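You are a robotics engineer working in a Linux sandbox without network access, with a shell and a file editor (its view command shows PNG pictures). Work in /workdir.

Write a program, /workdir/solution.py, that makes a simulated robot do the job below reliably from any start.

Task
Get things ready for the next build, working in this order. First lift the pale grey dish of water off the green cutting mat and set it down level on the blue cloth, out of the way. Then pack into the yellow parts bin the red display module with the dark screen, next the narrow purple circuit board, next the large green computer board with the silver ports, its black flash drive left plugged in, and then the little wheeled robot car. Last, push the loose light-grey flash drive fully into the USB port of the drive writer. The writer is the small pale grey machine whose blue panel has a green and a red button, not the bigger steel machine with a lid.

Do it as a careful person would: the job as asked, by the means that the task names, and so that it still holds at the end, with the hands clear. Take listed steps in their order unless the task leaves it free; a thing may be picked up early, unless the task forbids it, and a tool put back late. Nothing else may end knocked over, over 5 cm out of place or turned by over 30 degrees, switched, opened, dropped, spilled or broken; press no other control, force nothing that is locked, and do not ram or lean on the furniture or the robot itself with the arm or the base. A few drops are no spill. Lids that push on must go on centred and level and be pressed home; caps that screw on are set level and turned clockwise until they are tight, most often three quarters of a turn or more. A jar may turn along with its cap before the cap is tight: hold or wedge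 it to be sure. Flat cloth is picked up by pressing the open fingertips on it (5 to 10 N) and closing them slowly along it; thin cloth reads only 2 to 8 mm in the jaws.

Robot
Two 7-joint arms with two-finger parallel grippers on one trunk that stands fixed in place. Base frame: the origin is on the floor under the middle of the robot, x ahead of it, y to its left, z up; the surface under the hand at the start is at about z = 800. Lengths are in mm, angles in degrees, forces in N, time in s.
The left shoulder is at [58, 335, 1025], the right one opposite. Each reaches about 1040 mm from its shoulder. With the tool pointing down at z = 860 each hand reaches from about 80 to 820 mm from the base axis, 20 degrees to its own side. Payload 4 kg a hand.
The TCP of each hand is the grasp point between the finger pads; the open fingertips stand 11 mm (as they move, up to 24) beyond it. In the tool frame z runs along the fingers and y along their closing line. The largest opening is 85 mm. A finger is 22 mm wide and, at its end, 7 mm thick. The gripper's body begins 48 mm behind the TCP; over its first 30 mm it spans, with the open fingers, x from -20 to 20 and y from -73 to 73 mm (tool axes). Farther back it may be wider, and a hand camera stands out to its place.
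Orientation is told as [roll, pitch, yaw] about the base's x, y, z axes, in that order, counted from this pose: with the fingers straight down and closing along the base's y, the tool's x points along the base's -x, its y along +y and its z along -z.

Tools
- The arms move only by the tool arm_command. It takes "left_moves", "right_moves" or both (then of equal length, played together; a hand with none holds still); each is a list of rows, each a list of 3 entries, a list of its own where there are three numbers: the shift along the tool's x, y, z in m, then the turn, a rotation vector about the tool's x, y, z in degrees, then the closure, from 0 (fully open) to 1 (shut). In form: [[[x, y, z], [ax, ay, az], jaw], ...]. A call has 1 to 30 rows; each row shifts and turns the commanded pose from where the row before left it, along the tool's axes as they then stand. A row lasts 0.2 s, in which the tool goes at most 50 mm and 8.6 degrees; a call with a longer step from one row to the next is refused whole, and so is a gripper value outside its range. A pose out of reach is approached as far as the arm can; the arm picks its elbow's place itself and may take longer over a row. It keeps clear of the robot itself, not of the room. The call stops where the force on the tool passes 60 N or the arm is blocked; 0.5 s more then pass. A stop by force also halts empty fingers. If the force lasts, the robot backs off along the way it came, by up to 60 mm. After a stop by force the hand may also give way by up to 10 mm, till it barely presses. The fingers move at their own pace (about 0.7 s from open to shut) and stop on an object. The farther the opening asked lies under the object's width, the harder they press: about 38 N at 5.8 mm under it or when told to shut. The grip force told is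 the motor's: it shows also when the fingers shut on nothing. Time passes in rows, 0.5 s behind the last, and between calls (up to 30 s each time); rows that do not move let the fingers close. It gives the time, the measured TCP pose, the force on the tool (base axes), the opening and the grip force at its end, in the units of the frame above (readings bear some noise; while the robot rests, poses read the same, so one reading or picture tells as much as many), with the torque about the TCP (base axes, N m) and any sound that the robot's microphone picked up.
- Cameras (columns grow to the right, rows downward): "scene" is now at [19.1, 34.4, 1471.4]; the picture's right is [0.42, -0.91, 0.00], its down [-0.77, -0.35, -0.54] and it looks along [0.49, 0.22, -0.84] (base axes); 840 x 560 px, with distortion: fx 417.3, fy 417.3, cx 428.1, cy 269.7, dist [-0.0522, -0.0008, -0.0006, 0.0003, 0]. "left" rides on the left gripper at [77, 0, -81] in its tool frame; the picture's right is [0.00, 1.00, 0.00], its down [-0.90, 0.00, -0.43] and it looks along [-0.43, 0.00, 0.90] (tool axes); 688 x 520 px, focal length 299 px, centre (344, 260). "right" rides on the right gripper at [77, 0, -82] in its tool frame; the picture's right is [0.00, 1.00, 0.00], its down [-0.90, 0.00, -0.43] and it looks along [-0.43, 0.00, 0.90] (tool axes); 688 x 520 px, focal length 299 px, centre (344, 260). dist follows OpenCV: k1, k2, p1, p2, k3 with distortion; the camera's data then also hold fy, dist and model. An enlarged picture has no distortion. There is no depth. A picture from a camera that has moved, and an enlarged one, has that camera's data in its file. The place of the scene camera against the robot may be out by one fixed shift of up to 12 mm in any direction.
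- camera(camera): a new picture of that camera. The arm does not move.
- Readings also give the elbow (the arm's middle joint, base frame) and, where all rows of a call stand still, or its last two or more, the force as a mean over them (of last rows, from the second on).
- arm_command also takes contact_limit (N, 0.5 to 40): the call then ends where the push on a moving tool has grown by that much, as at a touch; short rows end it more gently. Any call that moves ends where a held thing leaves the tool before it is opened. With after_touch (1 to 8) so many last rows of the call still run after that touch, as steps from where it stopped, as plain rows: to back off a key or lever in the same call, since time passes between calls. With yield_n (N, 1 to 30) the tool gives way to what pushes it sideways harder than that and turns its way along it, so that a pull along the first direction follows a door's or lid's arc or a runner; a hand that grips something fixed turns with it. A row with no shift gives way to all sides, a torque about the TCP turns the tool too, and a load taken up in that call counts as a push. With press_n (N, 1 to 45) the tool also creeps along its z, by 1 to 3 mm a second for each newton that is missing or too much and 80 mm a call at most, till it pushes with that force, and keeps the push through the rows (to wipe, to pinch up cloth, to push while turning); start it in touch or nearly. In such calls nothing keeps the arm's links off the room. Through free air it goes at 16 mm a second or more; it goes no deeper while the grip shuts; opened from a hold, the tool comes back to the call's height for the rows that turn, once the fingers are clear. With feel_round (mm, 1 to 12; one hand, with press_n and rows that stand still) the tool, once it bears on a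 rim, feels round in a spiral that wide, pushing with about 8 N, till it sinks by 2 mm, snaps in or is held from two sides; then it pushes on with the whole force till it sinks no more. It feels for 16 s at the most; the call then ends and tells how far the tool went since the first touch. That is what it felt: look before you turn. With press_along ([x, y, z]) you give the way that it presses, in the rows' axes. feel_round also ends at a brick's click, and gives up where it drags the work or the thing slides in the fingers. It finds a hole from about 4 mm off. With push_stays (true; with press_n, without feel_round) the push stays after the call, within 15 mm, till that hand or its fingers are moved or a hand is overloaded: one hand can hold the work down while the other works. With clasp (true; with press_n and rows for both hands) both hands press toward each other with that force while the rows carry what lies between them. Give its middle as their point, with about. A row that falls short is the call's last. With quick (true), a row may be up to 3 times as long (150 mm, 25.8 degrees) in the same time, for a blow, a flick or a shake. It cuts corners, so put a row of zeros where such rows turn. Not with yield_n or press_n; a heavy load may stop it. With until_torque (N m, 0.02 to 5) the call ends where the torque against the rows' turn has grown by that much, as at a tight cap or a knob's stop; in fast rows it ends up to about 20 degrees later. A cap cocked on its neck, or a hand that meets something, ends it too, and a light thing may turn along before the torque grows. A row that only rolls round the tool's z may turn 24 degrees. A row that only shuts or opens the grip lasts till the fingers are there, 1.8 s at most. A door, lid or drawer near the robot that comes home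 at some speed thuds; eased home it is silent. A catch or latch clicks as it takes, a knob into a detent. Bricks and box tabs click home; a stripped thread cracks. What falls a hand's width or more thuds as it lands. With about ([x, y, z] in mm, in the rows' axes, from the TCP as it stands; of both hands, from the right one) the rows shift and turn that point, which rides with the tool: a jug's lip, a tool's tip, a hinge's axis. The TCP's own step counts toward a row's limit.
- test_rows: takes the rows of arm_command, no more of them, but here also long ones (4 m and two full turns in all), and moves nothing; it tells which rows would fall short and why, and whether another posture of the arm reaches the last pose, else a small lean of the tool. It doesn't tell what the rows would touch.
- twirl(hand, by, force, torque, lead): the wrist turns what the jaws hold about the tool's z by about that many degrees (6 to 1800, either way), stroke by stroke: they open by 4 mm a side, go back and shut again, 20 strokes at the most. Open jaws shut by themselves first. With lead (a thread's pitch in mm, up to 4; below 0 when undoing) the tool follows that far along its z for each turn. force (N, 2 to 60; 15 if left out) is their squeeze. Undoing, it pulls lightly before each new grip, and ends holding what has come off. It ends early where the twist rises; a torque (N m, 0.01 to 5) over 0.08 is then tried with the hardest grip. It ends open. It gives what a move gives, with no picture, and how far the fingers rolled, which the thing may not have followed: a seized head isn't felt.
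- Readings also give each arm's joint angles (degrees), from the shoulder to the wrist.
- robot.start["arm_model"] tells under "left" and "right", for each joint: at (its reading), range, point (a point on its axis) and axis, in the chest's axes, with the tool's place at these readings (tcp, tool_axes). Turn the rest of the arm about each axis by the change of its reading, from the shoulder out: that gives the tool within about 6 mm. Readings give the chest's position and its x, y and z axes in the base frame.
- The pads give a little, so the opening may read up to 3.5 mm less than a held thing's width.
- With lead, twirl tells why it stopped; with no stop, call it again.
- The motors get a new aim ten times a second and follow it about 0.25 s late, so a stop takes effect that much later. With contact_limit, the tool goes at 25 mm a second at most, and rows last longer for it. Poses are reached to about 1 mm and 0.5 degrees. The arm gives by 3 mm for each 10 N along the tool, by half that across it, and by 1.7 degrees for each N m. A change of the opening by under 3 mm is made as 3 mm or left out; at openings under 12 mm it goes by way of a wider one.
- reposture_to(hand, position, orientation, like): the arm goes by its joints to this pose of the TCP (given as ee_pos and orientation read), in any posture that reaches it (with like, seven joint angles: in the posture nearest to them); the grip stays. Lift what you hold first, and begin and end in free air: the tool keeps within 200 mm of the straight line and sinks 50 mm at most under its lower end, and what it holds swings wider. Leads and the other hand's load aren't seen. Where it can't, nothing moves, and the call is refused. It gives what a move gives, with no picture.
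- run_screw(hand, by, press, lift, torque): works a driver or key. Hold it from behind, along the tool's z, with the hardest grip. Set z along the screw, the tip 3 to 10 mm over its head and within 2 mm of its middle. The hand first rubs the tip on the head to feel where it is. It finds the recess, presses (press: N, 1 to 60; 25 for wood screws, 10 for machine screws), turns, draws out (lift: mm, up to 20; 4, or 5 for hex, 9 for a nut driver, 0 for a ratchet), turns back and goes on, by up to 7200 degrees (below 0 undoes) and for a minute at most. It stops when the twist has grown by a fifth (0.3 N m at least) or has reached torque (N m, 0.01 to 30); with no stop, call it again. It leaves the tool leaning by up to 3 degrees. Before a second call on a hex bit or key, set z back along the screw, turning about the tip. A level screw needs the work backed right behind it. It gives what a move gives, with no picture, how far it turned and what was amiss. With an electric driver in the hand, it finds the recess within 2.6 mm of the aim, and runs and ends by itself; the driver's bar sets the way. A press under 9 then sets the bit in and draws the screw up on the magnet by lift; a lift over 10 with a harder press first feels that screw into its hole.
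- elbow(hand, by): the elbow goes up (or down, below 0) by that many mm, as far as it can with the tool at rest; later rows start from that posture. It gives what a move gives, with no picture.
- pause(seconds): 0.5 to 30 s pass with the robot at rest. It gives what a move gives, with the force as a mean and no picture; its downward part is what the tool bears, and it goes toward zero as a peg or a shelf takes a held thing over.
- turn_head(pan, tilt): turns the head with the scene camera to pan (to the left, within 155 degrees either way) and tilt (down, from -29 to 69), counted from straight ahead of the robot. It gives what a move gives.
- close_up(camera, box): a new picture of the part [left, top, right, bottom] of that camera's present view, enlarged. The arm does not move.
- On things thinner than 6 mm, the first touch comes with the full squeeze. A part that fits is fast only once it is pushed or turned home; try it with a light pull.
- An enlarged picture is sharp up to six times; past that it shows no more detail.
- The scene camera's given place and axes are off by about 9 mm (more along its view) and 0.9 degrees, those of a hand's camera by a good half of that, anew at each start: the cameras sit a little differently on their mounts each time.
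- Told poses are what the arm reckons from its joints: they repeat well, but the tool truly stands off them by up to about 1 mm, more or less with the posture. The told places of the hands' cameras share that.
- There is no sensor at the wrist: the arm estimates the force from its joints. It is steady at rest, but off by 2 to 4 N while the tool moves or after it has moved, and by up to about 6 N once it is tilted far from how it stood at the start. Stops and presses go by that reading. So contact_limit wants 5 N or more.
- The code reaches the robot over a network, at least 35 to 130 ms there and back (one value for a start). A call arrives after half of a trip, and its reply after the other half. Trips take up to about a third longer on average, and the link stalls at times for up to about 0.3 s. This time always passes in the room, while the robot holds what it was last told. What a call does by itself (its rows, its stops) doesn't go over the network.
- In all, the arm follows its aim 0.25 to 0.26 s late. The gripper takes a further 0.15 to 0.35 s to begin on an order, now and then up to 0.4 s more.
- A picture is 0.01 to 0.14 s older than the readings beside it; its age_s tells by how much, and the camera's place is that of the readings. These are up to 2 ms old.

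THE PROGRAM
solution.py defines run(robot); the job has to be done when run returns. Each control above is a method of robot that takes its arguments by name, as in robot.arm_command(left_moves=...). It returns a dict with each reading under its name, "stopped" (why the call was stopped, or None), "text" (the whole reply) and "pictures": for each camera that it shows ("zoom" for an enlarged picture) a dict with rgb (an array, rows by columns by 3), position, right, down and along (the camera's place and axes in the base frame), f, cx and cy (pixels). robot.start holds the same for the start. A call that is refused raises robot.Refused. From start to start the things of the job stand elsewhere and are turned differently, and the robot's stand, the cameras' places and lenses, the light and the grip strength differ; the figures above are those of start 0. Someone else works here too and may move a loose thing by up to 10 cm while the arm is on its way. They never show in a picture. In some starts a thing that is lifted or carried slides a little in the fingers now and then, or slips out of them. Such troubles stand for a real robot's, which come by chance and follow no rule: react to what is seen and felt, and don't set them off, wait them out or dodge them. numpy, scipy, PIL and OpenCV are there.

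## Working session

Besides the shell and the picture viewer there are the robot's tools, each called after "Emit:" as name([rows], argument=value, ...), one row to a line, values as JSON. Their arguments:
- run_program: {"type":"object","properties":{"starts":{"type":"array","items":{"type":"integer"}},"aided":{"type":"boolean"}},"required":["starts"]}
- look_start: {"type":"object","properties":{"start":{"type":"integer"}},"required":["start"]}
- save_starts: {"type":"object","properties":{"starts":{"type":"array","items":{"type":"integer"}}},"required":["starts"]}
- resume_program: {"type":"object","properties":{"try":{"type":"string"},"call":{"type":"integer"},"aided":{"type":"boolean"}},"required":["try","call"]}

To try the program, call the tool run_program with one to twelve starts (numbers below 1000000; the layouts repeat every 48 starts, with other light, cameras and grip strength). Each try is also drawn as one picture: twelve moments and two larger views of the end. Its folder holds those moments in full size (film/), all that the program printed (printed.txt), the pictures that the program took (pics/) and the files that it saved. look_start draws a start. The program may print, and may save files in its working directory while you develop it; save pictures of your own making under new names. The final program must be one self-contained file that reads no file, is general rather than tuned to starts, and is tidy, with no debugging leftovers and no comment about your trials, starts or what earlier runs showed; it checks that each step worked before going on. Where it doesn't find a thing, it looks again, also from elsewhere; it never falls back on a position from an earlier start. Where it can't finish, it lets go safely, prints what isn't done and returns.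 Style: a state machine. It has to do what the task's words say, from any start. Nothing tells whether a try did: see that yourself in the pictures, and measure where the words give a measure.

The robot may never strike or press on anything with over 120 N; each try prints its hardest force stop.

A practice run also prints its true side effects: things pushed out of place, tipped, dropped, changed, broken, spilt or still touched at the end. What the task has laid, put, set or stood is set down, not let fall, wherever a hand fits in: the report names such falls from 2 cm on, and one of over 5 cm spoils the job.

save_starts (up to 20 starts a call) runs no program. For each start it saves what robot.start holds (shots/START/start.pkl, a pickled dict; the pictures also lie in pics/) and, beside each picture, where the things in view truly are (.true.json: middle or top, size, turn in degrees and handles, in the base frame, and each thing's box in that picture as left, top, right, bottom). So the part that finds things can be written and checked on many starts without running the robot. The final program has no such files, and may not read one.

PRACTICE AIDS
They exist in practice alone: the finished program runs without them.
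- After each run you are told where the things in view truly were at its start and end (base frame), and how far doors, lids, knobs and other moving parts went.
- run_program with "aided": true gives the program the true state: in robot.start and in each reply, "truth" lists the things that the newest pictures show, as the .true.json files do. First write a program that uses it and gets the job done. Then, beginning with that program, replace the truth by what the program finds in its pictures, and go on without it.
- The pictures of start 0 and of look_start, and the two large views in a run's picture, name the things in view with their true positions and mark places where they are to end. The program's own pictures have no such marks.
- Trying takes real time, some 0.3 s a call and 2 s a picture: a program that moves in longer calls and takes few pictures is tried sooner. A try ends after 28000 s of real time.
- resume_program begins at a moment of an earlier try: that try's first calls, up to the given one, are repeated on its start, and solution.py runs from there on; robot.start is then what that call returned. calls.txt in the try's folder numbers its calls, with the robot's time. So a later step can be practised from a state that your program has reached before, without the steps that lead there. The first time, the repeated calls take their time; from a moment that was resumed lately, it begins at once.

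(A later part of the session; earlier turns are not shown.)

```bash
cd /workdir && cat src/e_shapes.py src/f_things.py src/g_hand.py
```

```text
# ---------------------------------------------------------------- how the things of the job look

SILVER, WHITE, BLACK = (165, 168, 165), (200, 208, 205), (50, 54, 54)

MAT = Shape([Face((-150, 150), (-225, 225), 3, (35, 80, 80), 8)], grain=4.0)

CLOTH = Shape([Face((-110, 110), (-109, 109), 2, (58, 80, 100))], grain=6.0)

DISH = Shape([Face((-42, 42), (-61.5, 61.5), 1, None, 13),
              Face((-42.7, 42.7), (-62.3, 62.3), 32, (165, 180, 190), 13),
              Face((-40.2, 40.2), (-59.8, 59.8), 31.9, (125, 138, 143), 10.5)], grain=1.5)

DISPLAY = Shape([Face((-43, 43), (-25, 25), 5.6, (170, 65, 80), 1),
                 Face((-36.3, 32.8), (-25, 25), 8.7, WHITE),
                 Face((-34.8, 26.2), (-22.5, 22.5), 8.7, (50, 66, 75)),
                 Face((26.2, 30), (-22.5, 22.5), 8.7, (62, 105, 200))], grain=1.0, slope=0.105)

PURPLE_BOARD = Shape([Face(None, None, 10, (68, 70, 95), corners=[(-31.4, -14.2), (26.8, -14.2), (32.9, -8.5),
                                                                  (32.9, 8.5), (26.8, 14.2), (-31.4, 14.2)]),
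                      Face((8, 22.8), (-8, 8), 12.2, SILVER, 2),
                      Face((-32.7, -25), (-9.6, -1.2), 13.1, SILVER),
                      Face((-31.3, -25.1), (1.5, 9.4), 14.6, WHITE),
                      Face((28.8, 31.3), (-3.2, 5.4), 11.2, (85, 115, 145)),
                      Face((-10.8, 0.8), (-6.8, 4.6), 10, None)], grain=0.8)

GREEN_BOARD = Shape([Face((-46.2, 40.6), (-28.4, 28.4), 2, (50, 90, 74), 3),
                     Face((-22.6, -8.2), (-2.9, 11.4), 6.6, SILVER),
                     Face((-4, 6), (-5.1, 12.9), 3, (71, 82, 85)),
                     Face((-20.2, -6.2), (-29.9, -20), 7.1, (120, 122, 115)),
                     Face((-38.6, -30.6), (-29.9, -22.1), 5.1, (120, 122, 115)),
                     Face((-39, 12.3), (22.7, 27.7), 6, BLACK, edges=False),
                     disc(-33.7, 15, 6.1, 5.1, SILVER),
                     Face((26.4, 43.8), (-24.5, -10.5), 17.5, SILVER),
                     Face((25.8, 43.5), (-6.1, 7.9), 17.8, SILVER),
                     Face((22, 43.5), (10.6, 26.6), 16, SILVER),
                     Face((43.6, 77.3), (-7.6, 9.7), 16.8, (69, 75, 78), 5)], grain=1.0)

CAR = Shape([Face((-2.1, 51.5), (-28, 40), 19, (185, 205, 218), 2),
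             Face((29, 48.8), (-8.1, 14.2), 29, (190, 75, 80)),
             *(Face((43, 52.5), ys, 28.5, (95, 140, 105)) for ys in ((-17.6, -8), (15.7, 25.2))),
             *(Face((-33.6, -21.5), ys, 21.6, WHITE) for ys in ((-50, -20.5), (21, 51))),
             *(Face((-46.5, -8.5), ys, 22, BLACK, edges=False) for ys in ((-62.5, -52.5), (52.5, 62.5))),
             *(disc(48.4, y, 4.4, 14.5, SILVER) for y in (-53.5, 54.7))], grain=1.3)

DRIVE_SIDE = [(11, 7), (9, 7.7), (4, 8.2), (-4, 8.5), (-12, 8.5), (-16, 7.9), (-18.5, 7), (-20.7, 5.3), (-22.3, 3), (-22.9, 1)]

DRIVE = Slab([Face(None, None, 5.6, (42, 42, 44), corners=DRIVE_SIDE + [(x, -y) for x, y in DRIVE_SIDE[::-1]]),
              Face((11, 23), (-6, 6), 5.75, (125, 120, 108))],
             [Face((-16.4, 11), (-7.35, 7.35), 5.7, (138, 135, 133), 2.2),
              Face((-14.9, 9.4), (-5.8, 5.8), 7, (138, 135, 133), 1.5, edges=False),
              disc(-19.4, 0, 2.7, 5.6, None)],
             grain=0.7, thickness=7, lines=[(x, s * y, 5.6) for x, y in ((23, 6), (11, 7)) for s in (1, -1)])

PORT = Shape([Face((-10.1, 10.1), (-6.1, 6.1), 0, SILVER, 2.3), Face((-6.3, 6.3), (-2.5, 2.5), 0, (45, 47, 47))], grain=0.5)

WRITER = Shape([Face((-65, 65), (-74, 74), 3, None, 6),
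                Face((-65, 65), (-74, 10), 29.5, SILVER, 6),
                Face((-61.1, 61.1), (-69.5, 2.9), 31, (59, 91, 130), 4),
                Face((-0.2, 16.2), (-36.3, -22.7), 35, (67, 149, 97), 3),
                Face((31.8, 48.4), (-36.3, -22.7), 35, (176, 78, 63), 3),
                Face((-45.3, -25.1), (-36.7, -24.5), 43, (140, 142, 140), 2.3),
                Face((-41.5, -28.9), (-33.1, -28.1), 43, (35, 37, 37)),
                Face((-64.5, 64.5), (4, 74), 78, WHITE)], grain=2.0)

BIN = Shape([Face((-72, 72), (-70, 114), 124, (140, 114, 40), edges=False)], grain=2.0, lines=[
    *([(x, -113, 125), (x, 113, 125)] for x in (-75, 75)),
    [(-70, 117.5, 125), (70, 117.5, 125)],
    [(-62, -117.3, 65), (62, -117.3, 65)],
    *([(s * 63, -117.5, 125), end] for s in (-1, 1) for end in ((s * 71, -117.5, 125), (s * 63, -117.3, 65)))])


# ---------------------------------------------------------------- the things and the room

FLOOR, RIM = 4.0, 125.0
PORT_ON_WRITER = pose((-35.6, -30.4, 43))
DRIVE_AXIS = pose((0, 0, 3.5))
DRIVE_RESTS = [pose((0, 0, height), turn((roll, 0, 0))) @ inverse(DRIVE_AXIS)
               for roll, height in ((0, 3.5), (90, 8.5), (180, 3.5), (270, 8.5))]

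Grip = collections.namedtuple("Grip", "pose width opening release")
Spot = collections.namedtuple("Spot", "pose room height")


def grip(x, y, lowest, width, opening, yaw, tilt=0, rest=np.eye(4)):
    """A hold from above on a thing that lies as `rest` says; tilt raises the camera's side of the hand."""
    axes = turn((0, 0, yaw)) @ turn((0, tilt, 0)) @ FINGERS_DOWN
    tip = np.array([x, y, lowest + 11 * abs(np.sin(np.radians(tilt)))])
    return Grip(inverse(rest) @ pose(tip - fingertip(width) * axes[:, 2], axes), width, opening, opening)


def drive_grip(x, lean, roll):
    """A hold of the drive in mid air; lean is the angle between the fingers and the way the plug points."""
    width = 7 if roll % 180 else 17
    axes = turn((roll, 0, 0)) @ turn((0, lean - 90, 0)) @ FINGERS_DOWN
    return Grip(DRIVE_AXIS @ pose((x, 0, 0) - (fingertip(width) - 6) * axes[:, 2], axes), width, width + 16, width + 8)


PLUG_END_GRIPS = [drive_grip(13, 90, roll) for roll in (0, 180)]
TAIL_GRIPS = [drive_grip(x, lean, roll) for x, lean in ((-15, 65), (-15, 55), (-15, 72), (-15, 45), (-18, 51), (-15, 30))
              for roll in (0, 180, 90, 270)]


class Thing:
    """Something to be found: its look, its bulk, the ways to hold it, where it goes and its last known pose."""

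    def __init__(self, name, shape, solids=(), grips=(), goal=None, berths=(), sure=0.4, rests=(np.eye(4),)):
        self.name, self.shape, self.solids, self.grips = name, shape, solids, grips
        self.goal, self.berths, self.sure, self.rests = goal, berths, sure, rests
        self.points = outline(self.blocks(np.eye(4)), 8) if solids else shape.points
        self.pose = None

    @property
    def rest(self):
        """The way of lying that is nearest to the pose."""
        return max(self.rests, key=lambda rest: (self.pose @ inverse(rest))[2, 2])

    @property
    def stance(self):
        """The frame that the thing lies on, without a tilt that is too slight to be told from none."""
        frame = self.pose @ inverse(self.rest)
        return levelled(frame) if slant(frame) < 4 else frame

    @property
    def settled(self):
        return self.stance @ self.rest

    @property
    def tops(self):
        """Points on the upper side, for judging how near a finger may come."""
        return apply(self.pose, np.vstack([self.shape.points, self.shape.spots]))

    def blocks(self, place):
        return [Block(place, *bounds) for bounds in self.solids]

    def surroundings(self, place, margin=20):
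        return apply(place, self.points * (1 + margin / self.shape.radius))


def bin_walls(place):
    """The bin's walls as blocks; the rear one is as thick as its ledge."""
    front = place @ pose((0, -110.5, FLOOR), turn((2.2, 0, 0)))
    walls = [Block(place, (-75, 75), (104, 118), (0, RIM)), Block(front, (-75, 75), (-6, 0), (0, 62))]
    for s in (-1, 1):
        side = place @ pose((s * 68, 0, FLOOR), turn((0, s * 2.2, 0)))
        walls += [Block(side, (0, s * 7), (-118, 118), (0, RIM - FLOOR)),
                  Block(front, (s * 63, s * 75), (-6, 0), (0, RIM - FLOOR))]
    return walls


def make_things():
    """A berth is (place along the bin, roll of the hand away from the nearer end wall)."""
    cloth = Thing("blue cloth", CLOTH)
    box = Thing("parts bin", BIN, [((-76, 76), (-118, 118), (0, RIM + 1))], sure=0.3)
    writer = Thing("drive writer", WRITER, [((-65, 65), (-74, 74), (0, 35)), ((-65, 65), (3, 74), (0, 78)),
                                            ((-46, -25), (-37, -24), (0, 43))], sure=0.38)
    dish = Thing("dish of water", DISH, [((-43, 43), (-62.5, 62.5), (0, 32))],
                 [grip(s * 41.5, 0, 13, 2.5, 24, yaw) for s in (-1, 1) for yaw in (90, -90)], cloth)
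    display = Thing("display module", DISPLAY, [((-43, 43), (-25, 25), (0, 12.5))],
                    [grip(x, 1, 2, 50, 56, yaw, tilt) for x in (0, 12, 24, 26, 28, 30, 32, 34) for yaw in (0, 180)
                     for tilt in (14, 22)], box, berths=[(57, 18)])
    purple = Thing("purple circuit board", PURPLE_BOARD,
                   [((-33, 27), (-14.2, 14.2), (0, 14.6)), ((27, 33), (-11, 11), (0, 11))],
                   [grip(x, 0, 2.5, 28.4, 37, yaw, tilt) for x in (-10, 0, 10) for yaw in (0, 180)
                    for tilt in (14, 22)], box, berths=[(-81, -24)])
    green = Thing("green computer board", GREEN_BOARD,
                  [((-46.2, 40.6), (-28.4, 28.4), (0, 2)), ((-44, 22), (-30, 27.7), (0, 11)),
                   ((22, 44), (-24.5, 26.6), (0, 18)), ((44, 78), (-8, 10), (9, 18))],
                  [grip(34, 1, 4, 51, 62, yaw, tilt) for yaw in (0, 180) for tilt in (14, 22)], box, berths=[(-16, 0)])
    car = Thing("robot car", CAR, [((-66, 66), (-50, 50), (8, 14)), ((10, 57), (-62.5, 62.5), (0, 14)),
                                   ((-46.5, -8.5), (-62.5, 62.5), (0, 38)), ((-2, 52), (-28, 40), (14, 30))],
                [grip(x, 6, 14.5, 68, 78, yaw, tilt) for x in (12, 22) for yaw in (0, 180) for tilt in (6, 12)],
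                box, berths=[(16, 0), (16, 4), (16, -4)], sure=0.3)
    drive = Thing("flash drive", DRIVE, [((-23, 11), (-8.5, 8.5), (0, 7)), ((11, 23), (-6, 6), (1.2, 5.8))],
                  [grip(x, 0, 0.5, width, width + 16, yaw, tilt, rest) for rest, width in zip(DRIVE_RESTS, (17, 7, 17, 7))
                   for x in (13, -11) for yaw, tilt in ((0, 0), (0, -10), (0, -20), (0, -30), (180, 0), (180, 30))],
                  writer, sure=0.42, rests=DRIVE_RESTS)
    return types.SimpleNamespace(mat=Thing("cutting mat", MAT, sure=0.3), cloth=cloth, bin=box, writer=writer, dish=dish,
                                 display=display, purple=purple, green=green, car=car, drive=drive)


class Room:
    """What the arms keep clear of. The bench's fixed furniture is placed by the cutting mat."""

    CLUTTER = 45.0

    def __init__(self, things):
        self.things = things
        self.arms = []

    def furniture(self):
        blocks = [Block(np.eye(4), (-300, 90), (-210, 210), (0, 1650))]
        if self.things.mat.pose is None:
            return blocks + [Block(np.eye(4), (100, 1200), (-1200, 1200), (0, BENCH + 150))]
        mat = self.things.mat.pose
        return blocks + [Block(mat, (111, 111), (56, 56), (418, 600), rounding=48),
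                         Block(mat, (165, 600), (-1000, 1000), (490, 600)),
                         Block(mat, (300, 600), (86, 1000), (0, 500)),
                         Block(mat, (175, 600), (-1000, -230), (0, 190)),
                         Block(mat, (170, 600), (190, 1000), (0, 190)),
                         Block(mat, (-130, 600), (330, 1000), (0, 130)),
                         Block(mat, (-40, 600), (-1000, -320), (0, 56))]

    def obstacles(self, arm=None):
        """Furniture, clutter, bin and writer; for an arm, also the other arm."""
        blocks = self.furniture() + [Block(np.eye(4), (100, 1200), (-1200, 1200), (0, BENCH + self.CLUTTER))]
        for thing in (self.things.bin, self.things.writer):
            if thing.pose is not None:
                blocks += thing.blocks(thing.pose)
        return blocks + [block for other in self.arms if arm and other is not arm for block in other.bulk()]


# ---------------------------------------------------------------- looking and handling

def patch(centre, half):
    """Corners of a square patch of the bench, with room for what stands on it."""
    return np.array([(centre[0] + x, centre[1] + y, BENCH + z) for x in (-half, half) for y in (-half, half) for z in (0, 60)])


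class Hand:
    """An arm with its pilot, and what it holds."""

    HOVER = 70.0
    CALIBRATION = [(0, 20, 0, 300, 0, 0), (0, 20, 0, 400, -40, 110), (-80, 20, 0, 260, -20, 0),
                   (-80, 35, -50, 330, 0, 0), (0, 40, 0, 300, 30, -60), (80, 30, 40, 280, 0, 30),
                   (80, 15, 0, 360, -60, 0), (0, 8, 0, 230, -20, 0)]

    def __init__(self, link, side, room):
        self.arm = Arm(link, side)
        self.pilot = Pilot(self.arm, room)
        self.room = room
        room.arms.append(self.arm)
        self.held = self.grip = self.refuge = None

    def tour(self, centre):
        """Pictures of one spot from many sides and distances."""
        arm, views = self.arm, []
        for yaw, lean, toward, span, dx, dy in self.CALIBRATION:
            axes = tool_axes(180 + arm.sign * yaw, lean, arm.sign * toward)
            target = arm.facing(centre + [dx, arm.sign * dy, 0], axes, span)
            if self.pilot.usable(target):
                self.pilot.go(target)
                views.append(arm.camera.picture())
        if len(views) < 5:
            raise Trouble(f"the {arm.side} hand cannot look round the mat")
        return views

    def fingers(self):
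        return hand_blocks(self.arm.width, self.arm.pose)[:8]

    def look(self, points):
        view = self.arm.close_up(points)
        view.screens = self.fingers()
        return view

    def look_past_load(self, points):
        view = self.look(points)
        view.screens += self.held.blocks(self.load_pose)
        return view

    def look_from_above(self, points, span):
        """Go where the camera has these points in view, as steeply as reach allows; None where it cannot."""
        centre = (points.min(axis=0) + points.max(axis=0)) / 2
        toward = np.degrees(np.arctan2(*(centre - self.arm.chain.shoulder)[1::-1]))
        for extra, lean in itertools.product((0, 80), (25, 15, 35, 45, 55, 0)):
            target = self.arm.facing(centre, tool_axes(180 + toward, lean, toward), span + extra)
            if self.pilot.usable(target, width=85):
                self.arm.set_width(85)
                self.pilot.go(target)
                return self.look(points)
        return None

    # ------------------------------------------------------------ holding

    @property
    def load_pose(self):
        return self.arm.pose @ inverse(self.grip.pose)

    @property
    def loaded(self):
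        return self.held is not None and self.arm.width > max(0.5 * self.grip.width, self.grip.width - 8)

    def take_hold(self, thing, hold):
        self.held, self.grip = thing, hold
        self.pilot.load = apply(inverse(hold.pose), thing.points[::3])
        self.pilot.keep_level = thing is self.room.things.dish

    def close_on(self, thing, hold):
        """Shut the fingers; tells whether they found the thing between them, and opens them again if not."""
        found = max(-5, -hold.width / 2) < self.arm.set_width(0) - hold.width < 3
        if found:
            self.take_hold(thing, hold)
        else:
            self.arm.set_width(hold.opening)
        return found

    def let_go(self):
        self.held.pose = self.load_pose
        self.arm.set_width(self.grip.release)
        self.held = self.grip = None
        self.pilot.load, self.pilot.keep_level = np.zeros((0, 3)), False

    def faces(self, thing, place):
        """Whether the camera looks at a face of the thing rather than at its edge."""
        return not thing.two_faced or abs(place[:3, 2] @ self.arm.pose[:3, 1]) < 0.5

    def inspect(self, holder):
        """Measure with this hand's camera how the thing sits in the holder's fingers."""
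        thing, expected = holder.held, holder.load_pose
        view = self.look(thing.surroundings(expected, 12))
        if holder is not self:
            view.screens += holder.fingers()
        if thing.two_faced and apply(inverse(expected), view.pose[:3, 3])[2] < 0:
            expected = expected @ OTHER_FACE
        pinch = holder.arm.pose @ pose((0, 0, fingertip(holder.arm.width) - 5))
        place, rating = expected, 0.0
        for swing in (0, 12, -12, 25, -25, 40, -40):
            if rating < thing.sure:
                frame = nudged(pinch, (0, 0, 0, 0, swing, 0)) @ inverse(pinch) @ expected
                found = thing.shape.find(view, frame, 12, turns=6, play=(20, 2, 3, 3, 12, 3), pivot=pinch)
                place, rating = max((place, rating), found, key=lambda pair: pair[1])
        if rating < 0.7 * thing.sure:
            raise Trouble(f"the {thing.name} is not made out in the fingers")
        holder.take_hold(thing, holder.grip._replace(pose=inverse(place) @ holder.arm.pose))

    def check_hold(self):
        if not self.loaded:
            raise Trouble(f"the {self.held.name} has left the fingers")
        if self.faces(self.held, self.load_pose):
            self.inspect(self)

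    # ------------------------------------------------------------ short moves

    def creep(self, target, slow=12.0, limit=6.0):
        """Move to the target, slowly over the last stretch, or until a touch; tells how many mm are left."""
        arm = self.arm
        length = distance(arm.pose, target)
        near = shifted(target, (arm.pose[:3, 3] - target[:3, 3]) * min(1.0, slow / max(length, 1e-6)))
        arm.follow((blend(arm.pose, near, 5, 1) if length > slow else []) + blend(near, target, 1.5, 1), contact_limit=limit)
        return distance(arm.pose, target)

    def retreat(self, offset, step=15):
        """Move straight by an offset, slowly at first."""
        start = self.arm.pose
        near = shifted(start, offset * min(1.0, 12 / np.linalg.norm(offset)))
        self.arm.follow(blend(start, near, 4, 1) + blend(near, shifted(start, offset), step, 1))

    def withdraw(self):
        """Rise out of the bin or the clutter, then wait out of the head camera's way."""
        if self.held and not self.loaded:
            self.let_go()
        body, blocks = apply(self.arm.pose, self.pilot.body()), self.room.obstacles()
        height = next((h for h in range(0, 200, 20) if gap(blocks, body + h * UP) > 5), 0)
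        if height:
            self.retreat(height * UP)
        if self.held:
            self.pilot.go(self.refuge, 12, 2)
        else:
            self.pilot.park()
```

```bash
cd /workdir && sed -n 1,290p src/h_job.py
```

```text
# ---------------------------------------------------------------- finding things on the bench

class Scout:
    """Keeps the things' poses up to date, with the head camera and, where that fails, the hands' cameras."""

    def __init__(self, link, things, hands):
        self.things, self.hands = things, hands
        self.head = Camera(link, "scene")

    def overview(self, points):
        view = self.head.close_up(points)
        for hand in self.hands:
            view.screens += hand.arm.bulk() + (hand.held.blocks(hand.load_pose) if hand.held else [])
        return view

    def search(self, thing, look, centre, half=150):
        """Search a patch of the bench, then look closely at the best match."""
        view = look(patch(centre, half + 0.7 * thing.shape.radius))
        frame = upright(centre[0], centre[1], BENCH + (4 if thing.grips else 0), 0)
        place, rating = thing.shape.find(view, frame, half, play=SLIDING)
        if rating > 0.5 * thing.sure:
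            place, rating = thing.shape.find(look(thing.surroundings(place, 25)), levelled(place), 20, play=SLIDING)
        if rating > thing.sure:
            thing.pose = place
        return rating > thing.sure

    def search_by_hand(self, thing, centre):
        for hand in sorted(self.hands, key=lambda hand: -hand.arm.sign * centre[1]):
            if not hand.held and hand.look_from_above(patch(centre, 150), 330):
                found = self.search(thing, hand.look, centre)
                hand.pilot.park()
                return found
        return False

    def locate(self, thing, hint=None):
        """Look round the hint or the last known place, then farther and farther from it."""
        hint = (thing.pose[:3, 3] if hint is None else hint)[:2]
        grid = sorted(itertools.product((330, 590, 850), (-390, -130, 130, 390)), key=lambda c: np.linalg.norm(c - hint))
        for centres in ([hint], grid[:4], grid[4:]):
            if any(self.search(thing, self.overview, centre) for centre in centres):
                return True
            if any(self.search_by_hand(thing, centre) for centre in centres[:4]):
                return True
        return False

    def require(self, thing, hint=None):
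        if not self.locate(thing, hint):
            raise Trouble(f"the {thing.name} is not to be seen")

    def refit(self, thing, view, half=25, turns=12, play=(99, 99, 3, 1, 1, 99)):
        """Find the thing again near its known pose; tells whether it is there."""
        place, rating = thing.shape.find(view, settled(thing.pose), half, turns, play=play)
        if rating > thing.sure:
            thing.pose = place
        return rating > thing.sure

    def gauge(self, thing):
        """Measure a thing that was found from afar with a free hand's camera, from straight above."""
        for hand in sorted(self.hands, key=lambda hand: -hand.arm.sign * thing.pose[1, 3]):
            view = not hand.held and hand.look_from_above(thing.surroundings(thing.pose, 30), 330)
            if view:
                found = self.refit(thing, view, play=(99, 99, 1, 0.1, 0.1, 99))
                hand.pilot.park()
                if found:
                    thing.pose = levelled(thing.pose)
                    return
        raise Trouble(f"the {thing.name} is not made out from above")

    def check_goal(self, goal):
        """The head camera must not see the cloth or the bin anywhere but at its known place."""
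        view = self.overview(patch(goal.pose[:3, 3], goal.shape.radius + 70))
        place, rating = goal.shape.find(view, levelled(goal.pose), 110, turns=30, play=SLIDING)
        unmoved = goal.shape.rating(view, goal.shape.fit([view], levelled(goal.pose), play=SLIDING))
        if rating > 1.2 * unmoved and (distance(place, goal.pose) > 10 or angle(place, goal.pose) > 3):
            raise Trouble(f"the {goal.name} is no longer where it was")

    def free_places(self, thing):
        """Bare places on the bench in front of the mat, with room for the thing and the fingers."""
        radius = thing.shape.radius + 25
        others = [other for other in vars(self.things).values() if other not in (thing, self.things.mat)]
        view = self.overview(patch(apply(self.things.mat.pose, (-200, 0, 0)), 280))
        for x, y in itertools.product((-170 - radius, -120, -280), (0, 70, -70, 140, -140)):
            frame = upright(*apply(self.things.mat.pose, (x, y, 0))[:2], BENCH, 0)
            flat = tones(cv2.medianBlur(view.flatten(frame, radius, 0.4)[0], 5))
            bare = np.percentile(np.linalg.norm(flat - np.median(flat, axis=(0, 1)), axis=2), 99) < 16
            if bare and all(gap(other.blocks(other.pose), frame[:3, 3] + 10 * UP) > radius for other in others):
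                yield frame


# ---------------------------------------------------------------- choosing hand, grip and place

class Planner:
    """Rates grips and places by the room they leave and the reach they spare."""

    def __init__(self, things, room, hands, errands):
        self.things, self.room, self.hands, self.errands = things, room, hands, errands
        self.berths = {}

    def other(self, hand):
        return self.hands[hand is self.hands[0]]

    def neighbours(self, thing, place):
        return [other for other in self.errands if other is not thing
                and distance(other.pose, place) < thing.shape.radius + other.shape.radius + 20]

    def finger_room(self, thing, place, hold):
        blocks = hand_blocks(hold.opening, place @ hold.pose)
        room = min((gap(blocks[:8], other.tops) for other in self.neighbours(thing, place)), default=np.inf)
        walls = bin_walls(self.things.bin.pose) + self.things.writer.blocks(self.things.writer.pose)
        return min(room, gap(walls, outline(blocks, 15)))

    def ease(self, hand, place, hold, height):
        """From 0 to 2, how much reach the arm has to spare at a pose and above it; None where it has none."""
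        target = place @ hold.pose
        above = shifted(target, height * UP)
        spare = min(hand.arm.chain.slack(target), hand.arm.chain.slack(above))
        return min(spare, 50) / 25 if spare > 8 and hand.pilot.usable(above, 4, hold.release, alone=True) else None

    def stowings(self, thing, hold):
        """Poses of the thing in the bin's frame, each with the room that it and the hand have there."""
        key = (thing.name, hold.pose.tobytes())
        if key not in self.berths:
            walls = bin_walls(np.eye(4))
            points = np.vstack([thing.points, outline(hand_blocks(hold.opening, hold.pose), 10)])
            self.berths[key] = []
            for (along, roll), yaw in itertools.product(thing.berths, (0, 180)):
                place = pose((0, along, 0), turn((roll, 0, 0)) @ turn((0, 0, yaw)))
                place[2, 3] = FLOOR - apply(place, points)[:, 2].min()
                shifts = np.arange(-36, 37, 2.0)
                rooms = np.min([wall.gaps(apply(place, points) + shifts[:, None, None] * [1, 0, 0]) for wall in walls], axis=0)
                best = np.argmax(np.minimum(rooms, 15).min(axis=1) + 0.1 * np.minimum(rooms, 15).mean(axis=1))
                self.berths[key].append((shifted(place, (shifts[best], 0, 0)), rooms[best].min()))
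        return self.berths[key]

    def seats(self, port, hold):
        """The drive fully in the port, either way round."""
        for yaw in (90, -90):
            place = port @ upright(0, 0, 0, yaw) @ pose((0, 0, 11), turn((0, 90, 0))) @ inverse(DRIVE_AXIS)
            yield Spot(place, gap(self.room.obstacles(), outline(hand_blocks(hold.release, place @ hold.pose), 10)), 30)

    def spots(self, thing, hold):
        goal = thing.goal
        if goal is self.things.cloth:
            return [Spot(upright(*goal.pose[:2, 3], BENCH + 2, heading(thing.pose)), np.inf, Hand.HOVER)]
        if goal is self.things.bin:
            return [Spot(goal.pose @ place, room, RIM + 14) for place, room in self.stowings(thing, hold)]
        return self.seats(goal.pose @ PORT_ON_WRITER, hold)

    def best_spot(self, hand, hold, spots):
        """The best of these spots for a hand with this grip, after its merit; None where none will do."""
        options = [(min(spot.room, 5) + ease, spot) for spot in spots
                   if spot.room > 1 and (ease := self.ease(hand, spot.pose, hold, spot.height)) is not None]
        return max(options, key=lambda option: option[0], default=None)

    def meeting(self, giver, given, taken):
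        """A pose of the drive between the arms at which both hands reach their grips, or None."""
        taker = self.other(giver)
        fingers = np.array([given.pose[:3, 2], taken.pose[:3, 2], given.pose[:3, 0]])
        for height, dip, x in itertools.product((980, 1050), (45, 20, 70, 0), (500, 580)):
            ahead = turn((0, dip, 0))[:, 0]
            ways = [ahead - [0, hand.arm.sign, 0] for hand in (giver, taker)] + [ahead]
            place = pose((x, 0, height), Rotation.align_vectors(ways, fingers, [1, 1, 0.01])[0].as_matrix())
            if all(hand.pilot.usable(place @ hold.pose, 20, hold.opening, alone=True)
                   for hand, hold in ((giver, given), (taker, taken))):
                return place
        return None

    def onward_grip(self, giver, given, relays=1):
        """The grip in which the other hand best takes over the drive, after its merit; None where there is none."""
        taker, drive, options = self.other(giver), self.things.drive, []
        blocks = hand_blocks(given.width, given.pose)
        for taken in TAIL_GRIPS + PLUG_END_GRIPS * relays:
            if min(gap(blocks, outline(hand_blocks(width, taken.pose), 6)) for width in (taken.width, taken.opening)) > 1.5:
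                if any(taken is other for other in TAIL_GRIPS):
                    found = self.best_spot(taker, taken, self.spots(drive, taken))
                else:
                    found = self.onward_grip(taker, taken, 0)
                if found:
                    options.append((found[0] - 1.5 - 0.05 * len(options), taken))
        options.sort(key=lambda option: -option[0])
        return next((option for option in options if self.meeting(giver, given, option[1]) is not None), None)

    def outlook(self, hand, thing, hold):
        """The merit of the best way to the goal from this grip, or None."""
        found = self.best_spot(hand, hold, self.spots(thing, hold))
        if found is None and thing is self.things.drive:
            found = self.onward_grip(hand, hold)
        return found and found[0]

    def picks(self, thing, place):
        """The hands and grips that can lift the thing from a pose, the best first; those that lead nowhere come last."""
        options = []
        for hand, hold in itertools.product(self.hands, thing.grips):
            room = self.finger_room(thing, place, hold)
            if room > -1 and (ease := self.ease(hand, place, hold, Hand.HOVER)) is not None:
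                options.append((2 * min(room, 4) + ease + (self.outlook(hand, thing, hold) or -100), hand, hold))
        return sorted(options, key=lambda option: -option[0])


# ---------------------------------------------------------------- the job

class Job:
    """The state machine: each state does one step, checks it, and names the next state."""

    PATIENCE = 8

    def __init__(self, robot):
        self.link = Link(robot)
        self.things = things = make_things()
        self.room = Room(things)
        self.hands = [Hand(self.link, side, self.room) for side in ("left", "right")]
        self.errands = [things.dish, things.display, things.purple, things.green, things.car, things.drive]
        self.scout = Scout(self.link, things, self.hands)
        self.planner = Planner(things, self.room, self.hands, self.errands)
        self.hand = self.hold = None
        self.prepared = self.delivered = False
        self.troubles = 0

    @property
    def thing(self):
        return self.errands[0]

    def run(self):
        state = self.survey
        while state:
            try:
                state = state()
            except Trouble as trouble:
                print(f"{state.__name__}: {trouble}")
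                self.troubles += 1
                state = self.recover if self.troubles <= self.PATIENCE else self.give_up

    # ------------------------------------------------------------ getting to know the bench

    def survey(self):
        things, head = self.things, self.scout.head
        for hand in self.hands:
            hand.pilot.park()
        self.link.call("turn_head", pan=(0, 8, -8)[self.troubles % 3], tilt=55)
        view = head.picture()
        for thing, turns in ((things.mat, 90), (things.bin, 180)):
            place, rating = thing.shape.find(view, upright(560, 0, BENCH, 0), (380, 450), turns, play=(99, 99, 15, 1, 1, 99))
            if rating < 0.6 * thing.sure:
                raise Trouble(f"the {thing.name} is not to be seen")
            thing.pose = upright(*place[:2, 3], BENCH, heading(place))
        return self.calibrate

    def calibrate(self):
        mat, head = self.things.mat, self.scout.head
        frame = upright(*apply(mat.pose, (-74, 0, 5)), 0)
        overview = head.close_up(patch(frame[:3, 3], 190))
        for hand in self.hands:
            hand.arm.camera.correction, head.correction = calibrate(hand.tour(frame[:3, 3]), overview, frame)
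            hand.pilot.park()
        mat.pose = levelled(mat.shape.find(head.picture(), mat.pose, 40, turns=6, play=(99, 99, 1, 0.1, 0.1, 99))[0])
        return self.take_stock

    def take_stock(self):
        """Find every thing; the search for each begins in the part of the bench where such a thing is kept."""
        things = self.things
        self.scout.require(things.bin)
        self.scout.gauge(things.bin)
        for thing, hint in ((things.writer, (250, -70)), (things.cloth, (-280, 280)), (things.dish, (-50, 110)),
                            (things.car, (0, 110)), (things.display, (0, -30)), (things.purple, (0, -30)),
                            (things.green, (0, -30)), (things.drive, (50, -260))):
            self.scout.require(thing, apply(things.mat.pose, (*hint, 0)))
        self.prepared = True
        return self.plan

    # ------------------------------------------------------------ moving one thing

    def plan(self):
        options = self.planner.picks(self.thing, settled(self.thing.pose))
        if not options:
            raise Trouble(f"no hand can get at the {self.thing.name}")
        _, self.hand, self.hold = options[0]
        self.planner.other(self.hand).pilot.park()
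        return self.grasp

    def grasp(self):
        thing, hand, hold, planner = self.thing, self.hand, self.hold, self.planner
        arm = hand.arm
        kin = [other for other in thing.grips if angle(other.pose, hold.pose) < 1 and distance(other.pose, hold.pose) < 7]
        arm.set_width(hold.opening)
        for _ in range(4):
            hand.pilot.go(shifted(settled(thing.pose) @ hold.pose, Hand.HOVER * UP))
            view = hand.look(thing.surroundings(thing.pose, 30))
            if not self.scout.refit(thing, view):
```

```bash
cd /workdir && sed -n 290,570p src/h_job.py; cat src/z_dev.py
```

```text
            if not self.scout.refit(thing, view):
                raise Trouble(f"the {thing.name} is no longer where it was")
            place = settled(thing.pose)
            for other in planner.neighbours(thing, place):
                self.scout.refit(other, view, 10, 6)
            hold = max(kin, key=lambda g: min(planner.finger_room(thing, place, g), 4) - 0.05 * distance(g.pose, self.hold.pose))
            target = place @ hold.pose
            if distance(shifted(target, Hand.HOVER * UP), arm.pose) < 5 and angle(target, arm.pose) < 3:
                break
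        arm.line(shifted(target, 40 * UP), step=10)
        if thing is self.things.drive:
            short = hand.creep(shifted(target, -8 * UP), slow=16) - 10
            hand.retreat(1.5 * UP)
        else:
            short = hand.creep(target)
        if short > 3.5:
            raise Trouble(f"a finger met something beside the {thing.name}")
        if not hand.close_on(thing, hold):
            raise Trouble(f"the fingers did not close on the {thing.name}")
        hand.refuge = shifted(arm.pose, Hand.HOVER * UP)
        hand.retreat(Hand.HOVER * UP, step=8)
        self.delivered = False
        return self.dispatch

    def dispatch(self):
        """With the thing in hand: on to its goal, to the other hand, or to a place where it can be taken anew."""
        thing, hand, planner = self.thing, self.hand, self.planner
        hand.check_hold()
        if planner.best_spot(hand, hand.grip, planner.spots(thing, hand.grip)):
            return self.aim if thing is self.things.drive else self.deliver
        if thing is self.things.drive and (onward := planner.onward_grip(hand, hand.grip)):
            self.hold = onward[1]
            return self.hand_over
        return self.relay

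    def set_down(self, choose, check=lambda: None):
        """Carry the thing over the spot that `choose` names, measure again, lower it to a touch and let go."""
        thing, hand = self.thing, self.hand
        arm = hand.arm
        pace = (12, 2) if thing is self.things.dish else (30, 6)
        for attempt in range(5):
            found = self.planner.best_spot(hand, hand.grip, choose())
            if found is None:
                raise Trouble(f"the {thing.name} cannot be set down as it is held")
            spot = found[1]
            target = spot.pose @ hand.grip.pose
            above = shifted(target, spot.height * UP)
            if attempt and distance(above, arm.pose) < 6 and angle(above, arm.pose) < 2:
                break
            hand.pilot.go(above, *pace)
            hand.check_hold()
            check()
        pile = 26 if thing is self.things.car else 8
        arm.line(shifted(above, -10 * UP), step=10)
        short = hand.creep(shifted(target, -8 * UP), slow=pile + 12) - 8
        if not hand.loaded:
            raise Trouble(f"the {thing.name} has left the fingers")
        if short > pile + 6:
            raise Trouble(f"the {thing.name} met something on its way down")
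        hand.let_go()
        hand.retreat((spot.height - max(short, 0)) * UP)

    def deliver(self):
        thing, hand = self.thing, self.hand
        goal = thing.goal

        def check():
            self.scout.check_goal(goal)
            if goal is self.things.bin:
                view = hand.look_past_load(goal.surroundings(goal.pose))
                goal.pose = levelled(goal.shape.fit([view], goal.pose, play=(5, 0.5, 0.1, 0.1, 0.1, 0.5)))

        self.set_down(lambda: self.planner.spots(thing, hand.grip), check)
        self.delivered = True
        return self.verify

    def relay(self):
        """Lay the thing on a bare part of the bench, turned so that it can be taken on from there."""
        thing, hand, planner = self.thing, self.hand, self.planner
        for frame in self.scout.free_places(thing):
            for yaw in (0, 45, -45, 90, -90, 135, -135, 180):
                spots = [Spot(frame @ upright(0, 0, 1.5, heading(thing.pose) + yaw), np.inf, Hand.HOVER)]
                if planner.best_spot(hand, hand.grip, spots) and any(p[0] > -50 for p in planner.picks(thing, spots[0].pose)):
                    self.set_down(lambda: spots)
                    return self.plan
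        raise Trouble(f"there is no place to lay down the {thing.name}")

    def arrived(self, thing):
        x, y, z = np.abs(apply(inverse(thing.goal.pose), thing.pose[:3, 3]))
        if thing.goal is self.things.bin:
            return x < 70 and y < 113 and z < 80
        return thing.goal is self.things.cloth and max(x, y) < 45 and slant(thing.pose) < 5

    def verify(self):
        thing, hand = self.thing, self.hand
        hand.arm.set_width(85)
        thing.pose = levelled(thing.pose)
        view = hand.look(thing.surroundings(thing.pose, 30))
        if not (self.scout.refit(thing, view, play=(99, 99, 8, 5, 5, 99)) and self.arrived(thing)):
            raise Trouble(f"the {thing.name} is not made out where it was set down")
        return self.watch if thing is self.things.dish else self.advance

    def watch(self):
        """The dish must stand still on the cloth; one that creeps is lifted and set down anew."""
        dish, hand = self.thing, self.hand
        places = []
        for _ in range(3):
            self.link.call("pause", seconds=2)
            places.append(dish.shape.fit([hand.look(dish.surroundings(dish.pose, 30))], dish.pose, play=SLIDING))
        dish.pose = levelled(places[-1])
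        log('   watch',*[_d6(p) for p in places],sep=' | ') #dev
        if self.troubles < 3 and any(distance(p, places[0]) > 1 or angle(p, places[0]) > 1 for p in places):
            self.troubles += 1
            return self.plan
        return self.advance

    def advance(self):
        self.errands.pop(0)
        self.troubles, self.delivered = 0, False
        return self.plan if self.errands else self.finish

    # ------------------------------------------------------------ the flash drive

    def hand_over(self):
        drive, giver, taken = self.thing, self.hand, self.hold
        taker = self.planner.other(giver)
        frame = giver.grip.pose
        place = self.planner.meeting(giver, giver.grip, taken)
        giver.pilot.go(place @ giver.grip.pose, 30, 6)
        giver.refuge = giver.arm.pose
        giver.check_hold()
        taker.arm.set_width(taken.opening)

        def target():
            same_face = angle(frame, giver.grip.pose) < 90
            return giver.load_pose @ (np.eye(4) if same_face else OTHER_FACE) @ taken.pose

        taker.pilot.go(nudged(target(), (0, 0, -70, 0, 0, 0)))
        if taker.faces(drive, giver.load_pose):
            taker.inspect(giver)
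        taker.arm.line(nudged(target(), (0, 0, -25, 0, 0, 0)), step=10)
        if taker.creep(target()) > 3.5 or not taker.close_on(drive, taken):
            taker.retreat(-80 * taker.arm.pose[:3, 2])
            raise Trouble("the other hand got no hold of the flash drive")
        taker.take_hold(drive, taken._replace(pose=inverse(giver.load_pose) @ taker.arm.pose))
        giver.let_go()
        self.hand, taker.refuge = taker, taker.arm.pose
        giver.retreat(-35 * giver.arm.pose[:3, 2])
        try:
            if not taker.faces(drive, taker.load_pose):
                giver.inspect(taker)
        finally:
            giver.retreat(-50 * giver.arm.pose[:3, 2])
        giver.pilot.park()
        return self.dispatch

    def seat(self, port):
        """The tool's pose with the held drive fully in the port."""
        found = self.planner.best_spot(self.hand, self.hand.grip, self.planner.seats(port, self.hand.grip))
        if found is None:
            raise Trouble("the port cannot be reached with the drive as it is held")
        return found[1].pose @ self.hand.grip.pose

    def aim(self):
        """Bring the drive near the port and measure the port with the same hand's camera."""
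        hand, writer = self.hand, self.things.writer
        for _ in range(4):
            port = writer.pose @ PORT_ON_WRITER
            target = self.seat(port)
            ahead = unit(target[:3, 2] * [1, 1, 0])
            perches = [shifted(target, up * UP - back * ahead) for back, up in ((70, 45), (75, 65), (95, 80), (120, 100))]
            hand.pilot.go(next((perch for perch in perches if hand.pilot.usable(perch, 12)), perches[-1]), 30, 6)
            hand.check_hold()
            if not self.scout.refit(writer, hand.look_past_load(writer.surroundings(writer.pose, 60)), 110, 30):
                raise Trouble("the drive writer is no longer where it was")
            if distance(port, writer.pose @ PORT_ON_WRITER) < 12:
                break
        port = writer.pose @ PORT_ON_WRITER
        view = hand.look_past_load(apply(port, 2 * PORT.points))
        port, rating = PORT.find(view, port, 4, turns=3, play=(99, 99, 0.7, 0.1, 0.1, 1))
        if rating < 0.35:
            raise Trouble("the port is not made out")
        writer.pose = port @ inverse(PORT_ON_WRITER)
        return self.insert

    def insert(self):
        hand, writer = self.hand, self.things.writer
        arm, port = hand.arm, writer.pose @ PORT_ON_WRITER
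        hand.pilot.go(shifted(self.seat(port), 30 * UP), 12, 2)
        hand.check_hold()
        view = hand.look_past_load(writer.surroundings(writer.pose))
        place, rating = writer.shape.find(view, writer.pose, 110, turns=30)
        if rating < 0.8 * writer.sure or distance(place, writer.pose) > 6:
            raise Trouble("the drive writer is no longer where it was")
        target = self.seat(port)
        down = (-port[:3, 2] @ target[:3, :3]).tolist()
        self.link.sounds.clear()
        arm.line(shifted(target, 18 * UP), step=5)
        hand.creep(shifted(target, 4 * UP), slow=14)
        if arm.pose[2, 3] - target[2, 3] > 8.5:
            arm.follow([], rest=4, press_n=12, press_along=down, feel_round=5)
        for force in (16, 22, 28):
            if arm.pose[2, 3] - target[2, 3] < 8.5 and not self.link.sounds:
                arm.follow([], rest=8, press_n=force, press_along=down)
        if not any("snap" in sound or "click" in sound for sound in self.link.sounds):
            hand.retreat(30 * UP)
            raise Trouble("the flash drive did not snap into the port")
        hand.let_go()
        hand.retreat(35 * UP - 25 * target[:3, 2])
        return self.confirm

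    def confirm(self):
        """The drive must be seen to cover the slot."""
        hand, writer = self.hand, self.things.writer
        hand.retreat(-50 * hand.arm.pose[:3, 2])
        hand.arm.set_width(85)
        self.scout.refit(writer, hand.look(writer.surroundings(writer.pose)))
        port = writer.pose @ PORT_ON_WRITER
        view = hand.look(apply(port, 3 * PORT.points))
        if PORT.find(view, port, 4, turns=3)[1] > 0.55:
            raise Trouble("the port is empty")
        return self.advance

    # ------------------------------------------------------------ when a step has failed, and the end

    def recover(self):
        """Back off, then find anew everything that the present errand depends on."""
        for hand in sorted(self.hands, key=lambda hand: hand.loaded):
            hand.withdraw()
        if not self.prepared:
            return self.survey
        if not self.errands:
            return self.finish
        self.scout.require(self.thing.goal)
        if self.thing.goal is self.things.bin:
            self.scout.gauge(self.things.bin)
        return self.dispatch if self.hand and self.hand.held else self.seek

    def seek(self):
        thing = self.thing
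        if not self.scout.locate(thing):
            if not self.delivered:
                raise Trouble(f"the {thing.name} is not to be seen")
            print(f"the {thing.name} was set down at its goal and is seen nowhere else")
            return self.advance
        if self.arrived(thing):
            return self.advance
        for other in self.planner.neighbours(thing, thing.pose):
            self.scout.search(other, self.scout.overview, other.pose[:3, 3], 110)
        return self.plan

    def finish(self):
        for hand in self.hands:
            hand.pilot.park()
        print("all done")

    def give_up(self):
        """Set down what is held, take the hands away and tell what is left to do."""
        for hand in self.hands:
            try:
                if hand.loaded:
                    hand.withdraw()
                    hand.creep(shifted(hand.arm.pose, (BENCH - hand.arm.pose[2, 3]) * UP))
                    hand.let_go()
                hand.withdraw()
            except Trouble as trouble:
                print(f"give_up: {trouble}")
        for thing in self.errands:
            print(f"not done: the {thing.name} is not at the {thing.goal.name}")


def run(robot):
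    Job(robot).run()


# ======== dev logging ========
import pickle as _pk, time as _t, os as _os, json as _js
_LOG=open('log.txt','w'); _N=[0,0]; _T0=_t.time()
def log(*a,**k): print(*a,file=_LOG,flush=True,**k)
_MV=open('moves.pkl','wb')
def _f(v): return ' '.join('%.1f'%x for x in np.ravel(v))
def _d6(T): return _f(np.r_[T[:3,3],turn_between(np.eye(4),T)])
_call=Link.call
def _logged(self,name,**a):
    _N[0]+=1
    before=dict(self.readings)
    try: r=_call(self,name,**a)
    except Trouble as e: log(_N[0],name,'REFUSED',e); raise
    if name in('arm_command','reposture_to','pause','elbow'):
        h='left' if 'left_moves' in a or a.get('hand')=='left' else 'right'; rows=a.get(h+'_moves',[])
        _pk.dump((_N[0],name,h,rows,*[{k:d[h+'_'+k] for k in ('ee_pos','orientation','joint angles')} for d in (before,r)],r['stopped']),_MV); _MV.flush()
        opts={k:v for k,v in a.items() if not k.endswith('moves') and name=='arm_command'}
        log(_N[0],'t%.0f'%r['time_s'],name[:3],h[0],len(rows),opts or '','P',_f(r[h+'_ee_pos']),'O',_f(r[h+'_orientation']),'F',_f(r[h+'_contact_force']),'w',r[h+'_gripper_width'],'Q',' '.join('%.0f'%x for x in r[h+'_joint angles']) if len(rows)>4 or not rows else '','STOP '+str(r['stopped'])[10:75] if r['stopped'] else '')
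        extra=[l for l in r['text'].split('\n') if l and not l.startswith(('left_','right_','time_s','chest','head pan')) and 'joints allow' not in l]
        extra=[l for l in extra if not l.startswith(('stopped in','stops so far'))]
        if extra: log('     >',' | '.join(extra)[:200])
    if r.get('truth'): _TR.update({t['name']+('' if t['name']!='flash drive' else str(len([1 for u in r['truth'][:i] if u['name']=='flash drive']))):t for i,t in enumerate(r['truth'])})
    return r
_TR={}
Link.call=_logged
_find=Shape.find
def _lfind(self,view,frame,half,turns=180,**k):
    t=_t.time(); pl,r=_find(self,view,frame,half,turns,**k); _N[1]+=1
    name=[n for n,v in globals().items() if v is self][0]
    log('   find#%d'%_N[1],name,'call',_N[0],'r %.2f'%r,_d6(pl),'| rel',_d6(inverse(frame)@pl),'%.1fs'%(_t.time()-t))
    d={k_:v for k_,v in view.__dict__.items() if k_ not in('tones','screens','rgb')}; d['jpg']=cv2.imencode('.jpg',view.rgb,[1,95])[1]; d['scr']=[b.__dict__ for b in view.screens]
    _pk.dump((name,d,frame,half,turns,k,pl,r),open('f%03d.pkl'%_N[1],'wb'))
    return pl,r
Shape.find=_lfind
for _n in [n for n,v in vars(Job).items() if callable(v) and n in ('survey','calibrate','take_stock','dispatch','advance','plan','grasp','deliver','seek','verify','recover','fetch','hand_over','aim','insert','confirm','finish','give_up','rescue','relay','watch')]:
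    def _wrap(f):
        @functools.wraps(f)
        def g(self,*a,**k):
            log('==',f.__name__,self.errands[0].name if self.errands else '','call',_N[0],'real %.0f'%(_t.time()-_T0))
            try: return f(self,*a,**k)
            except Trouble as e: log('!! TROUBLE',e); raise
        return g
    setattr(Job,_n,_wrap(getattr(Job,_n)))
```

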